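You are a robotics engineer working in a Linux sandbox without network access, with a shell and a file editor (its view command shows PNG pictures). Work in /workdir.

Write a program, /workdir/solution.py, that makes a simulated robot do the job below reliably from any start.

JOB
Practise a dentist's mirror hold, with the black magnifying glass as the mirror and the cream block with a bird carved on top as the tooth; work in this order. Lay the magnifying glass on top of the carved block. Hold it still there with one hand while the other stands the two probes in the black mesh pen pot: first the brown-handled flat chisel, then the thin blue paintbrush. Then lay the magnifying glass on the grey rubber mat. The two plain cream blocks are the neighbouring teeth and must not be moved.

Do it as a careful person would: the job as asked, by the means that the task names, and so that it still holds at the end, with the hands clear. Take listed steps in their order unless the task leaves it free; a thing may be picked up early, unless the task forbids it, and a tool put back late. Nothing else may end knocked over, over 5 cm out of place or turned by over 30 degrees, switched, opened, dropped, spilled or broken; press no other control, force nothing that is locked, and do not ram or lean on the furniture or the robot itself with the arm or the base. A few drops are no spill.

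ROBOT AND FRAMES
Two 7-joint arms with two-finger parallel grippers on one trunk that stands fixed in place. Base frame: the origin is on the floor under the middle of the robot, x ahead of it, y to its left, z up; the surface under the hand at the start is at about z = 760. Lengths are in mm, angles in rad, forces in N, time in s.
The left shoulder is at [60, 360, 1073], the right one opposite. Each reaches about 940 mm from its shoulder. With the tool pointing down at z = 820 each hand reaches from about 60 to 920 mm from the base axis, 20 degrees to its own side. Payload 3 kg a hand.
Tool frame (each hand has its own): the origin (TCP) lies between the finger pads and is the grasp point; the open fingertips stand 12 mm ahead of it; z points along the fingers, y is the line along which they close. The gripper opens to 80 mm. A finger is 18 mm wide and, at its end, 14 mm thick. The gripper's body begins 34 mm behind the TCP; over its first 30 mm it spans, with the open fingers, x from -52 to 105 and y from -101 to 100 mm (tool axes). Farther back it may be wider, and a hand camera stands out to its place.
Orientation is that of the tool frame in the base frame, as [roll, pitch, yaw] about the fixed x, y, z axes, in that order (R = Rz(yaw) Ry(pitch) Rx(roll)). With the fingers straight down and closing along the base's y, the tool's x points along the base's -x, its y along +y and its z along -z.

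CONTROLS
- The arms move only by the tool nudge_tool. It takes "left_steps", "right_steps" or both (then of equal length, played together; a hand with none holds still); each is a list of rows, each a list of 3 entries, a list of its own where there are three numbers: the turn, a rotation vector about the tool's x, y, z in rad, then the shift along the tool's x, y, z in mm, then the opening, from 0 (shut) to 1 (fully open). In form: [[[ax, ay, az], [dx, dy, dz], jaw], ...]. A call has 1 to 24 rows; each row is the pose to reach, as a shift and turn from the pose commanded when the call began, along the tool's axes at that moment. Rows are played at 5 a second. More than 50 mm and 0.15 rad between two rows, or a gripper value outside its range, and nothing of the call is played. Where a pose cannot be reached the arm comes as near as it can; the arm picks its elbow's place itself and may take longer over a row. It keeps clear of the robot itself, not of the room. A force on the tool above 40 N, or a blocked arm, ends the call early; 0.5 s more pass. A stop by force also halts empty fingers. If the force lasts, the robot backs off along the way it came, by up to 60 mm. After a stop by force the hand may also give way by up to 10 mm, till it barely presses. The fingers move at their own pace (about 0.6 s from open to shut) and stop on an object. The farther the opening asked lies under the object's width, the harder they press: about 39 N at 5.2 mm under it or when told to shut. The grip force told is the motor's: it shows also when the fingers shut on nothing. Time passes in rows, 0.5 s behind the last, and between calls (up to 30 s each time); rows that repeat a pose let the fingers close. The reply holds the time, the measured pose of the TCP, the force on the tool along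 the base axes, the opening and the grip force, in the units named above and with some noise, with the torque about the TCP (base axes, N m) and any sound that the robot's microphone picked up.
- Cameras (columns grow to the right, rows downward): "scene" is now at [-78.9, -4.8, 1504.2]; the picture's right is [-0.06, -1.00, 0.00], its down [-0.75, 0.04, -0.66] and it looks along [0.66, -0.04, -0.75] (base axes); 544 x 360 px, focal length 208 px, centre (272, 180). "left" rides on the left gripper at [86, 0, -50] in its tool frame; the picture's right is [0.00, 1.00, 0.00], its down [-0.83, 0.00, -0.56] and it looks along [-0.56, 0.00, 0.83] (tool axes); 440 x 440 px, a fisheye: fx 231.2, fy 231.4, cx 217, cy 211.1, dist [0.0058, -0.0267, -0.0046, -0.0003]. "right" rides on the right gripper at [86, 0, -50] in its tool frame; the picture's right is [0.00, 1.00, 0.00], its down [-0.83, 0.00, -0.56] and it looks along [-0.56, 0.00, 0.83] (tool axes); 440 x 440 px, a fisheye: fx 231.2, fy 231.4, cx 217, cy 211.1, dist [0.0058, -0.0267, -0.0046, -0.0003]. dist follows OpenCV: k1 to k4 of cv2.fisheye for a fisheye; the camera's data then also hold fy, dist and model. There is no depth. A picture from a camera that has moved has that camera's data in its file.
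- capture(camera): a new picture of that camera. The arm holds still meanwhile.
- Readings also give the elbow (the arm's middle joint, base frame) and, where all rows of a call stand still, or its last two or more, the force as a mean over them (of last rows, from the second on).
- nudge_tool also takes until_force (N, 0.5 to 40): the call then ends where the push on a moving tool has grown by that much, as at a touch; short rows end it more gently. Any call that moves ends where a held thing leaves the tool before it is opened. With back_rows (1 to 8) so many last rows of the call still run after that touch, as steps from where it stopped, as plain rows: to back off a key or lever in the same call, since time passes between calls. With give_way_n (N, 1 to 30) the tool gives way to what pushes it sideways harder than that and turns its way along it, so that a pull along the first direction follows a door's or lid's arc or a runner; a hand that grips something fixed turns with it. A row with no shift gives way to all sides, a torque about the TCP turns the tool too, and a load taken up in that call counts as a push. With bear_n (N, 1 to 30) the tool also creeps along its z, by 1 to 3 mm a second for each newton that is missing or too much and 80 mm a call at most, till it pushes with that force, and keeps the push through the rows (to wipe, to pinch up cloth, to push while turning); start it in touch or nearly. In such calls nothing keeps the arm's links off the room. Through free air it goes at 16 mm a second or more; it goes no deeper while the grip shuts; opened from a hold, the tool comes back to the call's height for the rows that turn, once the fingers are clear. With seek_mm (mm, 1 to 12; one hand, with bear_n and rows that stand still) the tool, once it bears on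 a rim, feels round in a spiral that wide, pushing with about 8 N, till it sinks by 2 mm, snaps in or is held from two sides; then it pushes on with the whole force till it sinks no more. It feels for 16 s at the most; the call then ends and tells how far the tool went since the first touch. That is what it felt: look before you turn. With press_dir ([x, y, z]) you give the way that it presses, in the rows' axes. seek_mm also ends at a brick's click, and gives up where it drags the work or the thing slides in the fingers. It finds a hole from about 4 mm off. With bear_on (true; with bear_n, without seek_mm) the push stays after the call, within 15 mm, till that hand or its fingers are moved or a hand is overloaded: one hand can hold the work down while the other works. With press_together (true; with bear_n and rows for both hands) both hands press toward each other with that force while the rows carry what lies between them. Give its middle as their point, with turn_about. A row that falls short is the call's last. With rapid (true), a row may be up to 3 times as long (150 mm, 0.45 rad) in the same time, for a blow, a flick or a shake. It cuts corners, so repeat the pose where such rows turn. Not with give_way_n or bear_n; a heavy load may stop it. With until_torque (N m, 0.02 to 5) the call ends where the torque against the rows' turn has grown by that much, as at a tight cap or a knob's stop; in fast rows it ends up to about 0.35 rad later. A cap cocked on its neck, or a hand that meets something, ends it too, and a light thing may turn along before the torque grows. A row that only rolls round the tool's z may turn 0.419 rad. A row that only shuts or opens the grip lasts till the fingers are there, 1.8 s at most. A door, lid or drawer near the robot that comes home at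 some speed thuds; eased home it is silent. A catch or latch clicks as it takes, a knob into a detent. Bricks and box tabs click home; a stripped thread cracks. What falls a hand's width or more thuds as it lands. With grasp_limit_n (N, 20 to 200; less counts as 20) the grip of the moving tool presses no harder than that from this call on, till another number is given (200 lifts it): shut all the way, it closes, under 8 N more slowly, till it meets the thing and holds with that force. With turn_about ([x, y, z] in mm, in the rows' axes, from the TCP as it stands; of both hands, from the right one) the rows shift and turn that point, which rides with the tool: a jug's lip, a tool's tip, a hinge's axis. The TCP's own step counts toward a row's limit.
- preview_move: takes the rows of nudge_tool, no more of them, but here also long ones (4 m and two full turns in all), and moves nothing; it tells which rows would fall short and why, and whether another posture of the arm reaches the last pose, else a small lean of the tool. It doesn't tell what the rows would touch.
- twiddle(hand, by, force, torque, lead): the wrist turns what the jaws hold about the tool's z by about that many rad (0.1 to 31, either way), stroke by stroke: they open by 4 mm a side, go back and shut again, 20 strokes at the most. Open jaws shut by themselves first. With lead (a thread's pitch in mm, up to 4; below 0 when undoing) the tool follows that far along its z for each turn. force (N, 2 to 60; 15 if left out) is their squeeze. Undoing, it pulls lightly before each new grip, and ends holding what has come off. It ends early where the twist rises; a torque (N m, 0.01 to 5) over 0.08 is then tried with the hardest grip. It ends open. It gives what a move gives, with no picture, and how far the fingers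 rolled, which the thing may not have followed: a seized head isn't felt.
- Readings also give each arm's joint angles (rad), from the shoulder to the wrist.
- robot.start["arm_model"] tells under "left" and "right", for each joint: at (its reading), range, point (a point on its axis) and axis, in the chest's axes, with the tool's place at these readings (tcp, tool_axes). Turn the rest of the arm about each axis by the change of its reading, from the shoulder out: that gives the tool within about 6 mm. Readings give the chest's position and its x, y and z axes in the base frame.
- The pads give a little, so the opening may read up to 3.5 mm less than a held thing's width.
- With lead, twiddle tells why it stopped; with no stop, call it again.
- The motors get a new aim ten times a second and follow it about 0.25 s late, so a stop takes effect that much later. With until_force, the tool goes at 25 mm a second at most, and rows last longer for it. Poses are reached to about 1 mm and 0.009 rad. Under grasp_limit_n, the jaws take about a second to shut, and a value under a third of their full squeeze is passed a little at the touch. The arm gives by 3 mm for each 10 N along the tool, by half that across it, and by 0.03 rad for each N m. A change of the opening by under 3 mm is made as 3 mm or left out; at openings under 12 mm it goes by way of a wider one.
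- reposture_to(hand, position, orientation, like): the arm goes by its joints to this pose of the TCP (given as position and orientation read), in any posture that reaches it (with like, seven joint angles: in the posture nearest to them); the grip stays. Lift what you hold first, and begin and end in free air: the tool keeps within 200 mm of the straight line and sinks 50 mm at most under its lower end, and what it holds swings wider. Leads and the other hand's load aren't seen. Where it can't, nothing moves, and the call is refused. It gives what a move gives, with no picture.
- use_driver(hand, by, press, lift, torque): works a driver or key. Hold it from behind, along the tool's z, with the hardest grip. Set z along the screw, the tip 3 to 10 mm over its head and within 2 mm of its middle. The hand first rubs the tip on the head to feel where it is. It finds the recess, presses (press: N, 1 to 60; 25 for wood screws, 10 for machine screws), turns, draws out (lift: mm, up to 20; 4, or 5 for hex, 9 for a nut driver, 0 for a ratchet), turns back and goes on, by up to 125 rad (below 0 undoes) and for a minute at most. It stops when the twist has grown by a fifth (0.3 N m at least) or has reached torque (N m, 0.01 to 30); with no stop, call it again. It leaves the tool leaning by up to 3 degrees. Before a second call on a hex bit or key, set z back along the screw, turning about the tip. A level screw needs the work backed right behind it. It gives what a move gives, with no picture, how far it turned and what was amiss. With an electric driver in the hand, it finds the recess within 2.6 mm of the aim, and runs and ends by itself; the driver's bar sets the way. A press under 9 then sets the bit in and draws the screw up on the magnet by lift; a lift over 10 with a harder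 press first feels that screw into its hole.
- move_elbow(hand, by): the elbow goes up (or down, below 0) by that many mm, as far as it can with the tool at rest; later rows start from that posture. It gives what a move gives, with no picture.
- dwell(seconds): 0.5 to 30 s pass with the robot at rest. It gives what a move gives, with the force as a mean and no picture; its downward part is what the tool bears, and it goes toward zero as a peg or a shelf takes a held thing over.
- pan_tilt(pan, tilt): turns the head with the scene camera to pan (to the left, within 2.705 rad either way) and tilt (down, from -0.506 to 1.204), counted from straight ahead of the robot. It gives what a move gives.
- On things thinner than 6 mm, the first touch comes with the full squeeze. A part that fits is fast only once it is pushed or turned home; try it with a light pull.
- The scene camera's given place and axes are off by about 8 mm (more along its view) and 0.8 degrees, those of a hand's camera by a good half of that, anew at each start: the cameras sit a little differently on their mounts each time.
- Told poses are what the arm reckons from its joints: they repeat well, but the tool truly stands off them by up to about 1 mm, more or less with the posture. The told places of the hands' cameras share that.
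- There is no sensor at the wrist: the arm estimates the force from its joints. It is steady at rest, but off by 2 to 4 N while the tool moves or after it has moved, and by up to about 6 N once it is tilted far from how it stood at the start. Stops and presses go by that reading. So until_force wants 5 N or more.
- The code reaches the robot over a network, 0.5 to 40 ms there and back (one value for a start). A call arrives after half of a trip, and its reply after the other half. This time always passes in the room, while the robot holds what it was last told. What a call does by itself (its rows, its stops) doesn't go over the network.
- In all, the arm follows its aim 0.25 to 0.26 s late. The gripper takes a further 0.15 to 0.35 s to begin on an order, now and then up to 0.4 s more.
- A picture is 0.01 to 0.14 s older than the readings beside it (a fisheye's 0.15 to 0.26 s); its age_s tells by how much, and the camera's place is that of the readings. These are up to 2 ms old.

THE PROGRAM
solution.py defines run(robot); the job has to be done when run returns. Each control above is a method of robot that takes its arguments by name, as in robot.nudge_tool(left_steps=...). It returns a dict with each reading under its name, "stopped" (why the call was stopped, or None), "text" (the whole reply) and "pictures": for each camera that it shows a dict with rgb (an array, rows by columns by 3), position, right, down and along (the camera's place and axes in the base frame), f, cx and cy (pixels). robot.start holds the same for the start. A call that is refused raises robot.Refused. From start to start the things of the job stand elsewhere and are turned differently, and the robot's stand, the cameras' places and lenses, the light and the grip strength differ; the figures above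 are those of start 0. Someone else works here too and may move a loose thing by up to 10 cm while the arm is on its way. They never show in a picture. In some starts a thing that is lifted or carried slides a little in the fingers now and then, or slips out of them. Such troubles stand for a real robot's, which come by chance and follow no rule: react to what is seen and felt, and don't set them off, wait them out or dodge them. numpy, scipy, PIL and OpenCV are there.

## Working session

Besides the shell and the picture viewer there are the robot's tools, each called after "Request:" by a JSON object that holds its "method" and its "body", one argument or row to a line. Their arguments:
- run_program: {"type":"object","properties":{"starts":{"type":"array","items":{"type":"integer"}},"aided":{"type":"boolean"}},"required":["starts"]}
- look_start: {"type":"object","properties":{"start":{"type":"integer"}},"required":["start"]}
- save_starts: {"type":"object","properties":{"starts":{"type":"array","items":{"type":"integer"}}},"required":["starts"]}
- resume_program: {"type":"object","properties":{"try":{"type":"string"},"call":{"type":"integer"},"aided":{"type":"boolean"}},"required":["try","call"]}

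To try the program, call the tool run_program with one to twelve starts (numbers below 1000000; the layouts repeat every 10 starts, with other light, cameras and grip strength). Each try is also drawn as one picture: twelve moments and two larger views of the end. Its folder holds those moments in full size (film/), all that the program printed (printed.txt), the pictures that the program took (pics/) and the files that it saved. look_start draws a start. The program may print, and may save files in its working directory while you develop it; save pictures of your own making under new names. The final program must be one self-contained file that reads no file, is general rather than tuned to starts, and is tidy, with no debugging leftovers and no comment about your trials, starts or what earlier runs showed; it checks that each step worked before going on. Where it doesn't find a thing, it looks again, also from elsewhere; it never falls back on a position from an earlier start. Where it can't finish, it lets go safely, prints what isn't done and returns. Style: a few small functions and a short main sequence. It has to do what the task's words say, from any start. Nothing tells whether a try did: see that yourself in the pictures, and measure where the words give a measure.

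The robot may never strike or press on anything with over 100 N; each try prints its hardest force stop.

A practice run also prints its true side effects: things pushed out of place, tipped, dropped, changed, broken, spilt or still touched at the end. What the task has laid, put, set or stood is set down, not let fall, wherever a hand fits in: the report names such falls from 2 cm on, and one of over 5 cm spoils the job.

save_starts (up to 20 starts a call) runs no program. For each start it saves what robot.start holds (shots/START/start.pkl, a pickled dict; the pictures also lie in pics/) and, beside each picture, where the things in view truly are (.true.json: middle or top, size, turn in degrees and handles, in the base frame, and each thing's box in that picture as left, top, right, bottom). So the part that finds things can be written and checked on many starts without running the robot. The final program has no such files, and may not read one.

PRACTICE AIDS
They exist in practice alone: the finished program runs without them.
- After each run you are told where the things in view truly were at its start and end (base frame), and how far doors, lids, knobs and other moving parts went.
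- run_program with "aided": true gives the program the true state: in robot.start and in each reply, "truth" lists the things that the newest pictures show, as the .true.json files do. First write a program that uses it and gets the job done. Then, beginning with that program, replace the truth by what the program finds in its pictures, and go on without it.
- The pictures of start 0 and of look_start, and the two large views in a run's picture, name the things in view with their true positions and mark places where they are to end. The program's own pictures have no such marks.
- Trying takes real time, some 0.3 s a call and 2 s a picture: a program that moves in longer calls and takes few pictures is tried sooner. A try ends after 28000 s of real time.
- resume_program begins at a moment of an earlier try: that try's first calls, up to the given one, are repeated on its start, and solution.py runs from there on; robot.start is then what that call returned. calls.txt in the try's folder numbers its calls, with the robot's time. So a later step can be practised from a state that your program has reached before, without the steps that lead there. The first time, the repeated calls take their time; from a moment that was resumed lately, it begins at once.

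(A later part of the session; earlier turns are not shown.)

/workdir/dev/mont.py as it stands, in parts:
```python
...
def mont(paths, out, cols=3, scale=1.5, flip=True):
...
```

View /workdir/v/a.png

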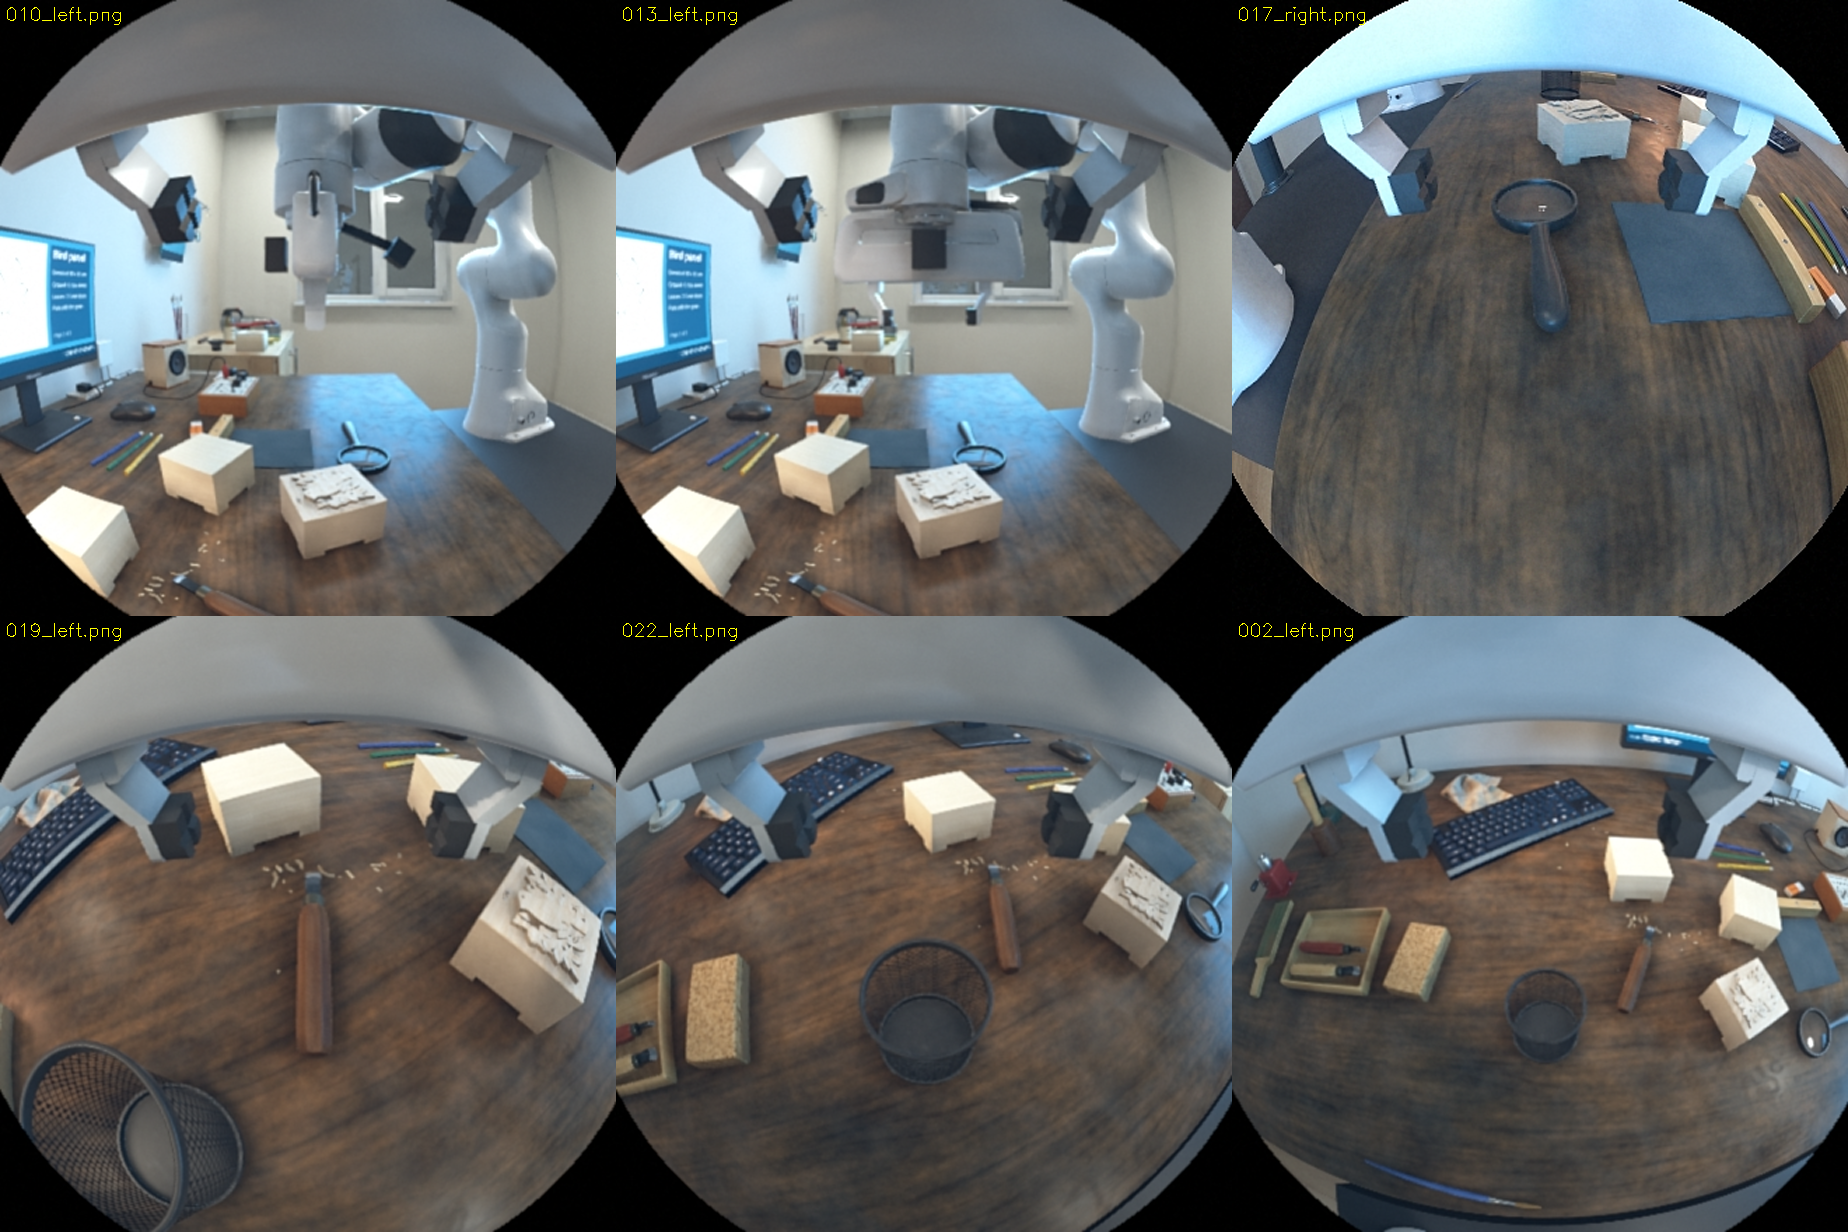

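```bash
cd /workdir; cat > dev/cam.py <<'E'
import json, numpy as np, cv2
def load(path):
    c=json.load(open(path[:-4]+'.json')); c={k:(np.array(v) if isinstance(v,list) else v) for k,v in c.items()}
    c['rgb']=cv2.imread(path)[:,:,::-1].copy(); return c
def project(c,P):
    d=(P-c['position'])@np.array([c['right'],c['down'],c['along']]).T
    r=np.hypot(d[...,0],d[...,1])+1e-9
    if 'dist' in c:
        t=np.arctan2(r,d[...,2]); k=c['dist']; s=t*(1+k[0]*t**2+k[1]*t**4+k[2]*t**6+k[3]*t**8)/r
        s=np.where(t<1.3,s,1e3)
    else: s=1/np.maximum(d[...,2],1e-3)
    return np.stack([c['cx']+c['f']*s*d[...,0],c['cy']+c.get('fy',c['f'])*s*d[...,1]],-1)
def plane(c,o,u,v,ur,vr,res,grid=20):
    U,V=np.meshgrid(np.arange(*ur,res),np.arange(*vr,res))
    P=np.array(o)+U[...,None]*np.array(u)+V[...,None]*np.array(v)
    px=project(c,P).astype(np.float32)
    im=cv2.remap(c['rgb'],px[...,0],px[...,1],cv2.INTER_CUBIC)[:,:,::-1].copy()
    if grid:
        for a in range(int(np.ceil(ur[0]/grid))*grid,ur[1],grid):
            x=int((a-ur[0])/res); cv2.line(im,(x,0),(x,8),(0,255,255)); cv2.putText(im,str(a),(x-10,20),0,.35,(0,255,255))
            for b in range(int(np.ceil(vr[0]/grid))*grid,vr[1],grid): cv2.circle(im,(x,int((b-vr[0])/res)),1,(0,255,0),-1)
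        for b in range(int(np.ceil(vr[0]/grid))*grid,vr[1],grid):
            cv2.putText(im,str(b),(0,int((b-vr[0])/res)+4),0,.35,(0,255,255))
    return im
E
cat > t4.py <<'E'
import sys; sys.path.insert(0,'dev')
from cam import *; from mont import mont
P='runs/002_start0/pics/'
a=plane(load(P+'010_left.png'),[449,-120,1000],[-1,0,0],[0,0,-1],(-120,160),(-220,40),.45)
b=plane(load(P+'013_left.png'),[449,-95,1000],[-1,0,0],[0,0,-1],(-140,140),(-220,40),.45)
y=np.radians(96); c=plane(load(P+'017_right.png'),[379,-279,768],[np.cos(y),np.sin(y),0],[np.sin(y),-np.cos(y),0],(-130,130),(-70,70),.42)
y=np.radians(-25); d=plane(load(P+'019_left.png'),[509,71,770],[np.cos(y),np.sin(y),0],[np.sin(y),-np.cos(y),0],(-130,130),(-70,70),.42)
e=plane(load(P+'022_left.png'),[419,201,857],[1,0,0],[0,-1,0],(-70,70),(-70,70),.3)
f=plane(load(P+'022_left.png'),[419,201,762],[1,0,0],[0,-1,0],(-70,70),(-70,70),.3)
mont([a,b,e,c,d,f],'v/a.png',3,1)
E
python3 t4.py
```

```text
(no output)
```

View /workdir/v/a.png

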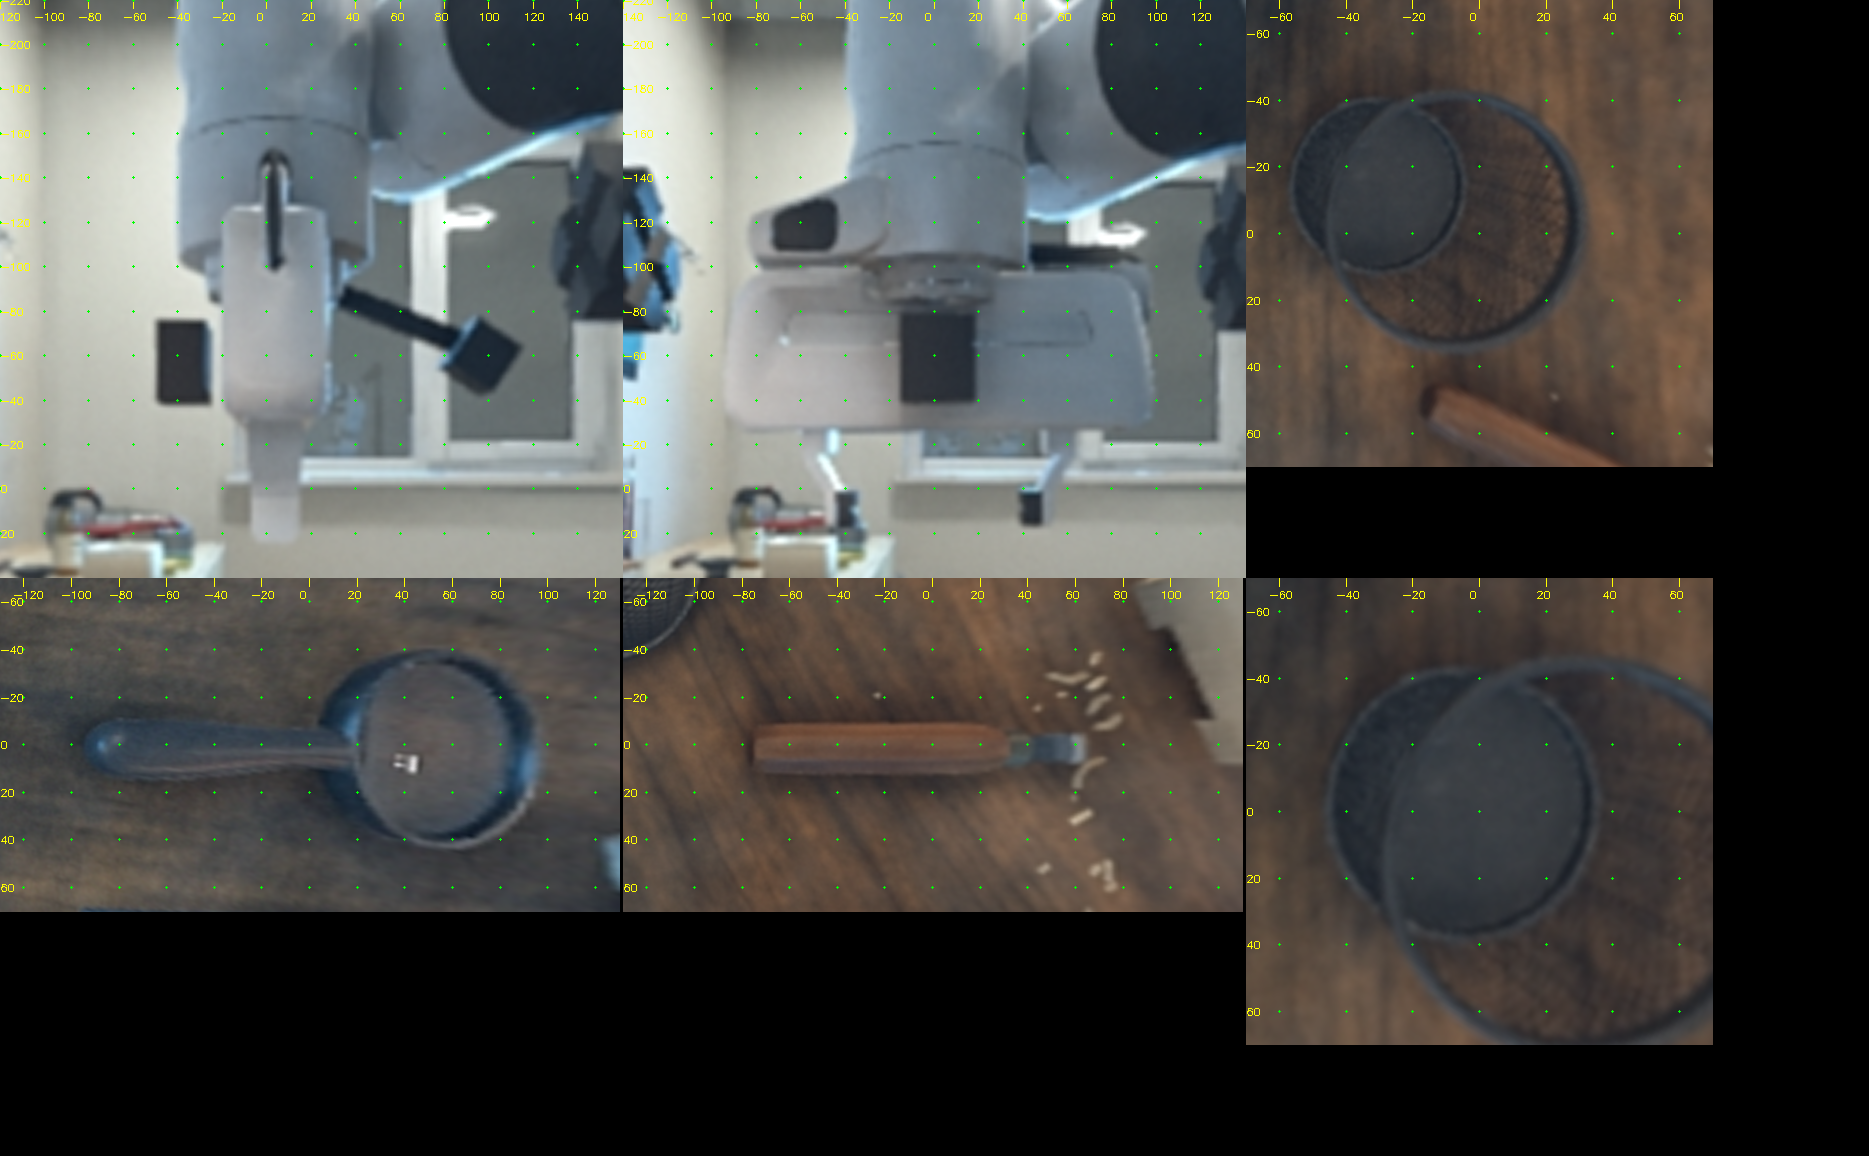

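```bash
cd /workdir; cat > dev/p_motion.py <<'E'
import numpy as np
import cv2
from itertools import product
from scipy.spatial import cKDTree
from scipy.spatial.transform import Rotation

DESK = 760.0
DEG = np.pi / 180


class Failed(Exception):
    """A step that could not be brought off."""


def frame(position, turn=np.eye(3)):
    pose = np.eye(4)
    pose[:3, :3], pose[:3, 3] = turn, position
    return pose


def flat(x, y, z, yaw=0.0):
    return frame([x, y, z], Rotation.from_euler("z", yaw).as_matrix())


def hand_turn(heading, lean=0.0, roll=0.0):
    """Fingers down with the camera facing `heading`; `lean` points the fingers that way too."""
    return Rotation.from_euler("ZXY", [heading, roll, np.pi - lean]).as_matrix()


def raised(pose, height):
    return frame(pose[:3, 3] + [0, 0, height], pose[:3, :3])


def place(pose, points):
    return np.asarray(points, float) @ pose[:3, :3].T + pose[:3, 3]


def box(xs, ys, zs, step=8):
    """Points on the faces of a box."""
    axes = [np.linspace(a, b, int((b - a) / step) + 2) for a, b in (xs, ys, zs)]
    points = np.stack(np.meshgrid(*axes), -1).reshape(-1, 3)
    return points[((points == points.min(0)) | (points == points.max(0))).any(1)]


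def tube(radius, zs, x=0.0):
    return np.array([[x + radius * np.cos(a), radius * np.sin(a), z]
                     for a in np.linspace(0, 2 * np.pi, 32) for z in np.linspace(*zs, int((zs[1] - zs[0]) / 8) + 2)])


PALM = np.vstack([box((-23, 23), (-101, 101), (-100, -34)), box((-53, -23), (-19, 19), (-82, -42)),
                  place(frame([95, 0, -63], Rotation.from_euler("y", -0.6).as_matrix()), box(*[(-16, 16)] * 3)),
                  tube(46, (-250, -100))])
SHAPES = {"block": box((-45, 45), (-45, 45), (0, 62)), "pot": tube(40, (0, 98)),
          "glass": np.vstack([tube(42, (0, 18), 53), box((-95, 12), (-11, 11), (0, 18))]),
          "chisel": box((-75, 75), (-10, 10), (0, 21)), "brush": box((-112, 112), (-4, 4), (0, 9)),
          "mat": box((-75, 75), (-75, 75), (0, 3), 75)}


def fingers(opening):
    one = np.vstack([box((-9, 9), (0, 14), (-8, 12)), box((-10, 10), (8, 27), (-34, -8))]) + [0, opening / 2, 0]
    return np.vstack([one, one * [1, -1, 1]])


class Arm:
    """One arm: its readings, its kinematics and its moves."""

    def __init__(self, robot, side):
        self.robot, self.side, self.sign = robot, side, 1 if side == "left" else -1
        self.reply, self.jaw = robot.start, 1.0
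        model = robot.start["arm_model"][side]
        chest = frame(robot.start["chest position"], np.array(robot.start["chest axes"]).T)
        self.at, self.limits = np.array(model["at"]), np.array(model["range"])
        self.points = place(chest, model["point"])
        self.axes = np.array(model["axis"]) @ chest[:3, :3].T
        self.axes /= np.linalg.norm(self.axes, axis=1, keepdims=True)
        self.tool = chest @ frame(model["tcp"], Rotation.from_matrix(np.array(model["tool_axes"]).T).as_matrix())

    def read(self, name):
        return np.array(self.reply[f"{self.side}_{name}"], float)

    @property
    def pose(self):
        return frame(self.read("position"), Rotation.from_euler("xyz", self.read("orientation")).as_matrix())

    @property
    def width(self):
        return float(self.read("gripper_width"))

    def forward(self, joints):
        """Tool poses, joint points and joint axes for rows of joint angles."""
        motion = np.tile(np.eye(4), (len(joints), 1, 1))
        points, axes = [], []
        for point, axis, angle in zip(self.points, self.axes, (joints - self.at).T):
            points.append(motion[:, :3, :3] @ point + motion[:, :3, 3])
            axes.append(motion[:, :3, :3] @ axis)
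            step = np.tile(np.eye(4), (len(joints), 1, 1))
            step[:, :3, :3] = Rotation.from_rotvec(angle[:, None] * axis).as_matrix()
            step[:, :3, 3] = point - step[:, :3, :3] @ point
            motion = motion @ step
        return motion @ self.tool, np.stack(points, 1), np.stack(axes, 1)

    def solve(self, goals, joints):
        """Elbow-up joint angles for the goals, and how strained each posture is (inf: out of reach)."""
        low, high = self.limits.T
        for turn in range(60):
            poses, points, axes = self.forward(joints)
            miss = np.hstack([(goals[:, :3, 3] - poses[:, :3, 3]) / 400,
                              Rotation.from_matrix(goals[:, :3, :3] @ poses[:, :3, :3].transpose(0, 2, 1)).as_rotvec()])
            jacobian = np.concatenate([np.cross(axes, poses[:, None, :3, 3] - points) / 400, axes], 2)
            inverse = jacobian @ np.linalg.inv(jacobian.transpose(0, 2, 1) @ jacobian + 1e-3 * np.eye(6))
            crowding = np.maximum(low + 0.35 - joints, 0) - np.maximum(joints - high + 0.35, 0)
            ease = (crowding - joints * [0, 0, 0.15, 0, 0, 0, 0]) * (turn < 52)
            rest = miss - np.einsum("nij,ni->nj", jacobian, ease)
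            step = ease + np.einsum("nij,nj->ni", inverse, rest)
            joints = np.clip(joints + step / np.maximum(1, 3 * np.abs(step).max(1, keepdims=True)), low, high)
        strain = 30 * (crowding ** 2).sum(1) + (np.maximum(1250 - points[:, 3, 2], 0) / 100) ** 2
        fits = (np.abs(miss).max(1) < 0.005) & (np.minimum(joints - low, high - joints).min(1) > 0.04)
        return joints, np.where(fits, strain, np.inf)

    def bones(self, joints):
        """Points along the upper arm, forearm and wrist."""
        poses, points, _ = self.forward(joints)
        wrist = poses[:, :3, 3] - 207 * poses[:, :3, 2]
        chain = np.stack([points[:, 3], points[:, 4], wrist, poses[:, :3, 3] - 120 * poses[:, :3, 2]], 1)
        return np.concatenate([chain[:, :-1] * (1 - k) + chain[:, 1:] * k for k in np.linspace(0, 1, 6)], 1)

    def play(self, poses, **options):
        """Moves through the poses; False where the move was cut short."""
        for first in range(0, len(poses), 24):
            steps = [np.linalg.inv(self.pose) @ pose for pose in poses[first:first + 24]]
            rows = [[Rotation.from_matrix(s[:3, :3]).as_rotvec().tolist(), s[:3, 3].tolist(), self.jaw] for s in steps]
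            self.reply = self.robot.nudge_tool(**{f"{self.side}_steps": rows}, **options)
            if self.reply["stopped"]:
                return False
        return True

    def line(self, goal, step=30, **options):
        start = self.pose
        turn = Rotation.from_matrix(start[:3, :3].T @ goal[:3, :3]).as_rotvec()
        shift = goal[:3, 3] - start[:3, 3]
        count = int(max(np.linalg.norm(shift) / step, np.linalg.norm(turn) / 0.11)) + 1
        return self.play([frame(start[:3, 3] + k * shift, start[:3, :3] @ Rotation.from_rotvec(k * turn).as_matrix())
                          for k in np.arange(1, count + 1) / count], **options)

    def grip(self, opening):
        self.jaw = opening / 80
        self.play([self.pose] * 3)

    def swing(self, goal, joints):
        self.reply = self.robot.reposture_to(hand=self.side, position=goal[:3, 3].tolist(), like=joints.tolist(),
                                             orientation=Rotation.from_matrix(goal[:3, :3]).as_euler("xyz").tolist())


def choose(arm, other, options, obstacles, opening, load=np.empty((0, 3)), hover=150, debug=False):
    """The best of the (cost, pose) options that the arm reaches, also from above, clear of everything."""
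    poses = np.array([pose for _, pose in options])
    costs = np.array([cost for cost, _ in options], float)
    tree = cKDTree(np.vstack([obstacles, place(other.pose, PALM)]))
    hand = np.vstack([PALM, fingers(opening), load])
    gaps = np.array([min(tree.query(place(pose, hand), distance_upper_bound=30)[0].min(),
                         place(pose, PALM)[:, 2].min() - DESK, 30) for pose in poses])
    costs += np.where(gaps < 7, np.inf, ((30 - gaps) / 10) ** 2)
    kept = np.argsort(costs)[:60]
    seeds = np.array([[0, 0, 0, 2.3, 0, 0.9, roll] for roll in (-2.8, -0.8, 1.2)])
    index = np.repeat(kept, len(seeds))
    joints, strain = arm.solve(poses[index], np.tile(seeds, (len(kept), 1)))
    above, strain_above = arm.solve(np.array([raised(pose, hover) for pose in poses[index]]), joints)
    fixed = np.vstack([other.bones(other.read("joint angles")[None])[0],
                       [[*arm.points[0, :2], z] for z in range(760, 1100, 40)]])
    room = cKDTree(fixed).query(np.concatenate([arm.bones(joints), arm.bones(above)], 1))[0].min(1)
    total = (costs[index] + strain + strain_above + (np.maximum(200 - room, 0) / 30) ** 2
             + 0.15 * np.abs(above - arm.read("joint angles")).sum(1))
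    best = int(np.argmin(total))
    if debug:
        print(f"  choose: option {index[best]} total {total[best]:.2f} gap {gaps[index[best]]:.0f} strain {strain[best]:.2f} {strain_above[best]:.2f} room {room[best]:.0f} q {joints[best].round(2)}")
    if not np.isfinite(total[best]):
        raise Failed("no clear pose is within reach")
    return int(index[best]), above[best]
E
cat > t5.py <<'E'
import sys,pickle,json,time; sys.path.insert(0,'dev')
from p_motion import *
class R: pass
KEY={'magnifying glass':'glass','carved bird block':'tooth','flat chisel':'chisel','pen pot':'pot','art brush':'brush','rubber carving mat':'mat','plain basswood block':'block'}
def setpose(arm,T,q):
    arm.reply=dict(arm.reply); arm.reply[arm.side+'_position']=T[:3,3]; arm.reply[arm.side+'_orientation']=Rotation.from_matrix(T[:3,:3]).as_euler('xyz'); arm.reply[arm.side+'_joint angles']=arm.solve(T[None],q[None])[0][0]
def grasps(T,along,toward,opening,leans):
    yaw=np.arctan2(T[1,0],T[0,0]); out=[];desc=[]
    for a,side,lean,roll in product(along,(1,-1),leans,(0,-8,8,-15,15)):
        turn=hand_turn(yaw+(0 if side*toward>0 else np.pi),side*lean*DEG,roll*DEG)
        p=place(T,[a,0,0]); p[2]=DESK+1-(fingers(opening)@turn.T)[:,2].min()
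        out.append((abs(a-along[0])/15+abs(lean-leans[0])/20+(roll/10)**2+(side<0)*.5,frame(p,turn))); desc.append((a,side,lean,roll))
    return out,desc
for i in range(10):
    r=R(); r.start=pickle.load(open(f'shots/{i}/start.pkl','rb'))
    L,Rr=Arm(r,'left'),Arm(r,'right')
    th=[(KEY[t['name']],flat(*t['centre'][:2],DESK,t['yaw']*DEG)) for t in json.load(open(f'shots/{i}/pics/000_scene.true.json'))['things'] if t['name'] in KEY]
    W=dict(th)
    def obs(*skip): return np.vstack([place(T,SHAPES['block' if n=='tooth' else n]) for n,T in th if n not in skip])
    print('start',i); t0=time.time()
    setpose(L,frame([450,300,1050],hand_turn(0)),L.at)
    o,d=grasps(W['glass'],(-55,-45,-68),1,45,(20,10,0,-10,-20)); k,q=choose(Rr,L,o,obs('glass'),45,debug=True); print('  glass',d[k])
    G=np.linalg.inv(W['glass'])@o[k][1]
    hs=range(30,151,15)
    o=[(abs(h-90)/30,flat(*W['tooth'][:2,3],822,h*DEG)@flat(-22,0,0)@G) for h in hs]
    k,q=choose(Rr,L,o,obs('glass','tooth'),45,debug=True); print('  hold',hs[k])
    setpose(Rr,o[k][1],q); th=[(n,T) for n,T in th if n!='glass']+[('glass',o[k][1]@np.linalg.inv(G))]
    for name,along,toward,op in(('chisel',(-53,-46),1,42),('brush',(50,35,20),-1,28)):
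        o,d=grasps(W[name],along,toward,op,(20,30,10,0,-10)); k,q=choose(L,Rr,o,obs(name),op,debug=True); print('  ',name,d[k])
        a,side,lean,roll=d[k]
        foot=place(np.linalg.inv(o[k][1])@W[name],[toward*(75 if name=='chisel' else 112),0,10 if name=='chisel' else 5])
        setpose(L,raised(o[k][1],150),q)
        hs=range(0,360,20); oo=[]
        for h in hs:
            turn=hand_turn(h*DEG,side*(lean-78)*DEG)
            oo.append((0,frame(W['pot'][:3,3]+[0,0,3]+side*10*np.array([np.cos(h*DEG),np.sin(h*DEG),0])-turn@foot,turn)))
        k,q=choose(L,Rr,oo,obs(name),op,debug=True); print('   into',hs[k])
        setpose(L,raised(oo[k][1],150),q)
    print(time.time()-t0)
E
python3 t5.py
```

```text
start 0
  choose: option 26 total 2.03 gap 30 strain 0.13 0.40 room 231 q [ 0.06  0.21 -0.02  2.75  0.81  0.48  0.75]
  glass (-55, -1, 20, -8)
  choose: option 4 total 0.43 gap 30 strain 0.00 0.00 room 274 q [0.46 0.14 0.01 2.59 0.83 0.52 1.31]
  hold 90
  choose: option 63 total 8.14 gap 9 strain 0.00 0.00 room 281 q [ 0.52  0.42  0.14  2.41  1.1   0.18 -0.86]
   chisel (-46, 1, 10, -15)
  choose: option 15 total 3.50 gap 13 strain 0.00 0.00 room 236 q [ 0.63  0.52  0.01  2.01 -0.39  1.76 -0.24]
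   into 300
  choose: option 10 total inf gap 30 strain inf inf room 177 q [ 0.29  0.08 -0.02  3.04 -1.65  0.17 -2.91]Traceback (most recent call last):
  File "/workdir/t5.py", line 29, in <module>
    o,d=grasps(W[name],along,toward,op,(20,30,10,0,-10)); k,q=choose(L,Rr,o,obs(name),op,debug=True); print('  ',name,d[k])
                                                              ~~~~~~^^^^^^^^^^^^^^^^^^^^^^^^^^^^^^^^
  File "/workdir/dev/p_motion.py", line 177, in choose
    raise Failed("no clear pose is within reach")
p_motion.Failed: no clear pose is within reach
```

```bash
cd /workdir; cat > t6.py <<'E'
import sys,pickle,json,time; sys.path.insert(0,'dev')
from p_motion import *
class R: pass
r=R(); r.start=pickle.load(open('shots/0/start.pkl','rb'))
L=Arm(r,'left')
T=flat(210,317,760,-97*DEG); rng=np.random.default_rng(0)
for a,side,lean,roll in product((50,),(1,-1),(0,10,20,30),(-25,-15,0,15,25)):
    turn=hand_turn(-97*DEG+(0 if side<0 else np.pi),side*lean*DEG,roll*DEG)
    p=place(T,[a,0,15]); G=frame(p,turn)
    seeds=rng.uniform([-1,-.5,-1,2.3,-2.8,0,-3.4],[1,.8,1,3,2.8,1,2],(40,7))
    q,s=L.solve(np.tile(G,(40,1,1)),seeds)
    k=np.argmin(s)
    if np.isfinite(s[k]):
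        q2,s2=L.solve(raised(G,100)[None],q[k:k+1])
        print(a,side,lean,roll,np.isfinite(s).sum(),s[k].round(2),q[k].round(2),s2.round(2),L.forward(q[k:k+1])[1][0,3:5].round().tolist())
E
python3 t6.py
```

```text
50 1 0 0 23 1.52 [ 0.35  0.21 -0.06  2.91 -2.56 -0.02 -1.99] [4.39] [[201.0, 314.0, 1364.0], [288.0, 293.0, 982.0]]
50 1 0 15 7 0.56 [ 0.63  0.41 -0.33  2.72 -2.58 -0.34 -1.95] [inf] [[235.0, 266.0, 1332.0], [340.0, 283.0, 954.0]]
50 1 0 25 9 2.72 [-0.84 -0.88  1.85  2.99  1.4   1.19  0.98] [inf] [[-54.0, 116.0, 1258.0], [219.0, 216.0, 994.0]]
50 1 10 -25 6 3.29 [-0.57 -0.71  2.43  2.98  2.66  0.14  0.75] [inf] [[-124.0, 179.0, 1273.0], [57.0, 185.0, 924.0]]
50 1 10 -15 8 2.38 [ 2.22  0.5  -0.74  2.96  2.57  0.08  0.42] [inf] [[-20.0, 163.0, 1321.0], [107.0, 163.0, 949.0]]
50 1 10 0 10 0.73 [ 1.09  0.31 -0.07  2.84  2.54 -0.15 -0.07] [inf] [[147.0, 207.0, 1348.0], [195.0, 145.0, 964.0]]
50 1 10 15 9 1.34 [ 0.27  0.47  0.47  2.67  2.61 -0.41 -0.46] [inf] [[252.0, 267.0, 1321.0], [276.0, 144.0, 949.0]]
50 1 10 25 10 2.77 [ 2.22  0.55 -1.23  2.99  1.06  0.82  1.26] [6.03] [[8.0, 163.0, 1328.0], [204.0, 204.0, 991.0]]
50 1 20 -25 10 1.1 [ 2.28  0.68 -0.53  2.88  2.53 -0.09  0.79] [inf] [[-73.0, 141.0, 1275.0], [59.0, 155.0, 906.0]]
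50 1 20 -15 6 0.81 [ 1.94  0.53 -0.47  2.85  2.52 -0.14  0.47] [inf] [[14.0, 139.0, 1309.0], [105.0, 134.0, 927.0]]
50 1 20 0 7 0.35 [ 1.14  0.43 -0.03  2.75  2.53 -0.31  0.04] [inf] [[148.0, 173.0, 1326.0], [182.0, 115.0, 939.0]]
50 1 20 15 8 2.8 [ 0.56  0.53  0.31  2.61  2.62 -0.51 -0.36] [inf] [[241.0, 218.0, 1305.0], [259.0, 111.0, 928.0]]
50 1 20 25 14 1.69 [-1.14  1.03  1.25  2.91 -1.31  1.36 -3.36] [4.01] [[249.0, 586.0, 1214.0], [282.0, 268.0, 986.0]]
50 1 30 -25 17 0.43 [ 1.96  0.69 -0.32  2.76  2.48 -0.32  0.76] [inf] [[-14.0, 108.0, 1267.0], [68.0, 124.0, 883.0]]
50 1 30 -15 8 0.56 [ 1.69  0.6  -0.25  2.73  2.51 -0.35  0.48] [inf] [[53.0, 115.0, 1289.0], [108.0, 106.0, 900.0]]
50 1 30 0 7 1.82 [ 1.17  0.55 -0.01  2.65  2.56 -0.47  0.06] [inf] [[152.0, 143.0, 1299.0], [177.0, 90.0, 910.0]]
50 1 30 15 9 2.18 [-0.48 -1.04  1.99  2.94  1.21  1.1   1.47] [inf] [[-161.0, 159.0, 1204.0], [151.0, 161.0, 966.0]]
50 1 30 25 27 1.09 [-0.83  0.75  1.2   2.87 -1.12  1.22 -3.36] [2.99] [[277.0, 484.0, 1283.0], [276.0, 229.0, 984.0]]
50 -1 0 -25 2 2.88 [ 1.68 -0.98 -1.93  2.99 -1.34  1.07 -0.46] [inf] [[166.0, 628.0, 1226.0], [265.0, 339.0, 979.0]]
50 -1 0 -15 3 0.56 [ 0.63  0.41 -0.33  2.73 -2.58 -0.34  1.2 ] [inf] [[235.0, 266.0, 1332.0], [339.0, 283.0, 954.0]]
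50 -1 0 0 18 1.53 [ 0.35  0.21 -0.06  2.91 -2.56 -0.02  1.15] [4.4] [[201.0, 314.0, 1364.0], [288.0, 293.0, 982.0]]
50 -1 10 -25 1 2.27 [ 1.87 -0.9  -1.9   2.96 -1.28  1.11 -0.36] [inf] [[212.0, 589.0, 1250.0], [273.0, 305.0, 986.0]]
50 -1 10 -15 3 1.38 [ 1.08  0.5  -0.58  2.67 -2.62 -0.41  1.42] [inf] [[200.0, 196.0, 1318.0], [337.0, 228.0, 952.0]]
50 -1 10 0 5 0.73 [ 1.09  0.31 -0.07  2.84  2.54 -0.15 -3.21] [5.87] [[147.0, 207.0, 1348.0], [195.0, 145.0, 964.0]]
50 -1 10 15 6 2.39 [ 2.22  0.5  -0.74  2.96  2.57  0.08 -2.72] [inf] [[-20.0, 163.0, 1321.0], [107.0, 163.0, 949.0]]
50 -1 10 25 9 3.38 [-0.57 -0.7   2.43  2.98  2.67  0.14 -2.42] [inf] [[-122.0, 178.0, 1273.0], [58.0, 184.0, 925.0]]
50 -1 20 -25 1 1.81 [-0.75 -0.83  1.94  2.93  1.11  1.03 -1.84] [inf] [[-72.0, 131.0, 1265.0], [194.0, 175.0, 980.0]]
50 -1 20 -15 5 2.93 [ 1.37  0.63 -0.71  2.6  -2.65 -0.51  1.6 ] [inf] [[160.0, 139.0, 1292.0], [329.0, 178.0, 939.0]]
50 -1 20 0 3 0.35 [ 1.14  0.43 -0.03  2.75  2.53 -0.31 -3.11] [inf] [[148.0, 174.0, 1326.0], [182.0, 116.0, 939.0]]
50 -1 20 15 1 0.93 [ 1.94  0.52 -0.45  2.86  2.46 -0.14 -2.59] [inf] [[13.0, 139.0, 1309.0], [99.0, 138.0, 926.0]]
50 -1 20 25 1 1.1 [ 2.28  0.68 -0.53  2.88  2.53 -0.09 -2.35] [inf] [[-74.0, 141.0, 1275.0], [59.0, 155.0, 906.0]]
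50 -1 30 -25 30 1.45 [-0.59 -1.13  1.98  2.86  1.16  1.28 -1.82] [inf] [[-146.0, 129.0, 1178.0], [183.0, 147.0, 964.0]]
50 -1 30 -15 3 2.35 [-0.6  -0.81  2.    2.97  1.05  0.88 -1.57] [inf] [[-106.0, 155.0, 1266.0], [153.0, 169.0, 971.0]]
50 -1 30 0 7 1.82 [ 1.17  0.55 -0.01  2.65  2.56 -0.47 -3.08] [inf] [[152.0, 143.0, 1299.0], [176.0, 90.0, 910.0]]
50 -1 30 15 7 0.56 [ 1.69  0.6  -0.25  2.73  2.51 -0.35 -2.66] [inf] [[52.0, 115.0, 1289.0], [108.0, 107.0, 900.0]]
50 -1 30 25 7 0.53 [ 1.93  0.68 -0.29  2.77  2.42 -0.33 -2.31] [inf] [[-10.0, 108.0, 1268.0], [64.0, 129.0, 883.0]]
```

```bash
cd /workdir; python3 - <<'E'
s=open('dev/p_motion.py').read()
a=s.index('def choose(')
s=s[:a]+'''def choose(arm, other, options, obstacles, opening, load=np.empty((0, 3)), height=130, debug=False):
    """The best of the (cost, pose) options that the arm reaches, also from above, clear of everything."""
    poses = np.array([pose for _, pose in options])
    costs = np.array([cost for cost, _ in options], float)
    tree = cKDTree(np.vstack([obstacles, place(other.pose, PALM)]))
    hand = np.vstack([PALM, fingers(opening), load])
    gaps = np.array([min(tree.query(place(pose, hand), distance_upper_bound=30)[0].min(),
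                         place(pose, PALM)[:, 2].min() - DESK, 30) for pose in poses])
    costs += np.where(gaps < 7, np.inf, ((30 - gaps) / 8) ** 2)
    seeds = np.array([[0, 0.3, 0, 2.5, twist, bend, roll] for twist, bend in ((0, 0.9), (2.4, 0), (-2.4, 0))
                      for roll in (-2.8, -0.8, 1.2)])
    seeds[:, 0] = -arm.sign * np.arctan2(*(poses[0, :2, 3] - arm.points[0, :2])[::-1])
    fixed = cKDTree(np.vstack([other.bones(other.read("joint angles")[None])[0],
                       [[*arm.points[0, :2], z] for z in range(760, 1100, 40)]]))
    best = np.inf, None, None
    for kept in np.array_split(np.argsort(costs), len(costs) // 40 + 1):
        if costs[kept[0]] + 1 >= best[0]:
            break
        index = np.repeat(kept, len(seeds))
        joints, strain = arm.solve(poses[index], np.tile(seeds, (len(kept), 1)))
        above, strain_above = arm.solve(np.array([arm.over(pose, height) for pose in poses[index]]), joints)
        room = fixed.query(np.concatenate([arm.bones(joints), arm.bones(above)], 1))[0].min(1)
        total = (costs[index] + strain + strain_above + (np.maximum(200 - room, 0) / 30) ** 2
                 + 0.15 * np.abs(above - arm.read("joint angles")).sum(1) + np.abs(above - joints).max(1) ** 2)
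        k = np.argmin(total)
        if total[k] < best[0]:
            best = total[k], index[k], above[k]
            info = f"  choose: total {total[k]:.2f} gap {gaps[index[k]]:.0f} strain {strain[k]:.2f} {strain_above[k]:.2f} room {room[k]:.0f} q {joints[k].round(2)} dq {np.abs(above - joints)[k].max():.2f}"
    if best[1] is None:
        raise Failed("no clear pose is within reach")
    if debug:
        print(info)
    return best[1:]
'''
s=s.replace('''    def play(self''','''    def over(self, pose, height):
        """The pose lifted, and drawn outward where it lies close to the shoulder."""
        out = pose[:2, 3] - self.points[0, :2]
        reach = np.linalg.norm(out)
        return frame(pose[:3, 3] + [*(out / reach * max(0, 320 - reach) * height / 200), height], pose[:3, :3])

    def play(self''')
open('dev/p_motion.py','w').write(s)
s=open('t5.py').read()
s=s.replace("for a,side,lean,roll in product(along,(1,-1),leans,(0,-8,8,-15,15)):","for a,side,lean,roll in product(along,(1,-1),leans,(0,-12,12,-24,24)):")
s=s.replace("hand_turn(yaw+(0 if side*toward>0 else np.pi),side*lean*DEG,roll*DEG)","hand_turn(yaw+roll*DEG+(0 if side*toward>0 else np.pi),side*lean*DEG)")
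s=s.replace("(roll/10)**2","(roll/16)**2").replace("1,42)","1,50)").replace("-1,28)","-1,36)")
s=s.replace("G=np.linalg.inv(W['glass'])@o[k][1]","G=np.linalg.inv(W['glass']@flat(d[k][0],0,0,d[k][3]*DEG)@flat(-d[k][0],0,0))@o[k][1]").replace('-22,0,0','-25,0,0')
s=s.replace("np.linalg.inv(o[k][1])@W[name]","np.linalg.inv(o[k][1])@W[name]@flat(a,0,0,roll*DEG)@flat(-a,0,0)")
open('t5.py','w').write(s)
E
python3 t5.py
```

```text
start 0
  choose: total 2.68 gap 30 strain 0.17 0.84 room 219 q [ 0.1   0.22 -0.02  2.76  0.97  0.42  0.39] dq 0.50
  glass (-55, -1, 20, 12)
  choose: total 0.72 gap 30 strain 0.00 0.00 room 258 q [0.52 0.14 0.   2.64 1.04 0.35 1.12] dq 0.48
  hold 90
  choose: total 6.72 gap 19 strain 0.00 0.32 room 290 q [ 0.46  0.43  0.1   2.43 -0.15  0.29 -3.3 ] dq 0.35
   chisel (-53, -1, 0, -24)
  choose: total 8.29 gap 8 strain 0.00 0.00 room 321 q [ 0.41  0.67 -0.02  1.81  0.05  2.03 -3.12] dq 0.23
   into 160
  choose: total 12.56 gap 30 strain 2.10 5.10 room 159 q [-0.67  0.34  0.64  2.94 -2.59  0.05 -2.3 ] dq 0.84
   brush (50, 1, -10, 0)
  choose: total 5.04 gap 14 strain 0.00 0.00 room 203 q [ 0.86  0.44 -0.    2.25 -0.93  1.81 -0.36] dq 0.30
   into 260
1.5153353214263916
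start 1
  choose: total 4.44 gap 30 strain 1.95 0.40 room 188 q [-0.56  0.17  0.23  2.87 -2.69  0.26 -0.24] dq 0.63
  glass (-55, -1, 20, 0)
  choose: total 0.55 gap 30 strain 0.00 0.00 room 290 q [0.25 0.24 0.01 2.47 0.81 0.47 1.09] dq 0.32
  hold 90
  choose: total 1.42 gap 30 strain 0.00 0.00 room 282 q [ 0.64  0.52 -0.11  2.46 -0.08 -0.19 -2.94] dq 0.39
   chisel (-53, -1, 20, 0)
  choose: total 2.91 gap 18 strain 0.00 0.00 room 320 q [ 0.49  0.37  0.02  2.16 -0.16  1.62 -3.24] dq 0.29
   into 140
  choose: total 1.39 gap 30 strain 0.00 0.00 room 271 q [ 0.91  0.38  0.1   2.53  0.67  0.19 -1.75] dq 0.40
   brush (50, 1, 10, 0)
  choose: total 0.59 gap 30 strain 0.00 0.00 room 297 q [ 0.83  0.18 -0.01  2.44 -0.83  1.52 -0.41] dq 0.28
   into 260
1.308640956878662
start 2
  choose: total 4.16 gap 30 strain 0.74 1.64 room 203 q [0.31 0.18 0.06 2.84 1.16 0.37 0.34] dq 0.60
  glass (-55, -1, 20, 12)
  choose: total 0.52 gap 30 strain 0.00 0.00 room 311 q [0.3  0.36 0.01 2.28 0.73 0.5  1.24] dq 0.28
  hold 90
  choose: total 0.90 gap 30 strain 0.00 0.00 room 305 q [ 0.29  0.53  0.09  2.31 -0.22  0.13  0.14] dq 0.34
   chisel (-53, 1, 10, 0)Traceback (most recent call last):
  File "/workdir/t5.py", line 37, in <module>
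    k,q=choose(L,Rr,oo,obs(name),op,debug=True); print('   into',hs[k])
        ~~~~~~^^^^^^^^^^^^^^^^^^^^^^^^^^^^^^^^^
  File "/workdir/dev/p_motion.py", line 189, in choose
    raise Failed("no clear pose is within reach")
p_motion.Failed: no clear pose is within reach
```

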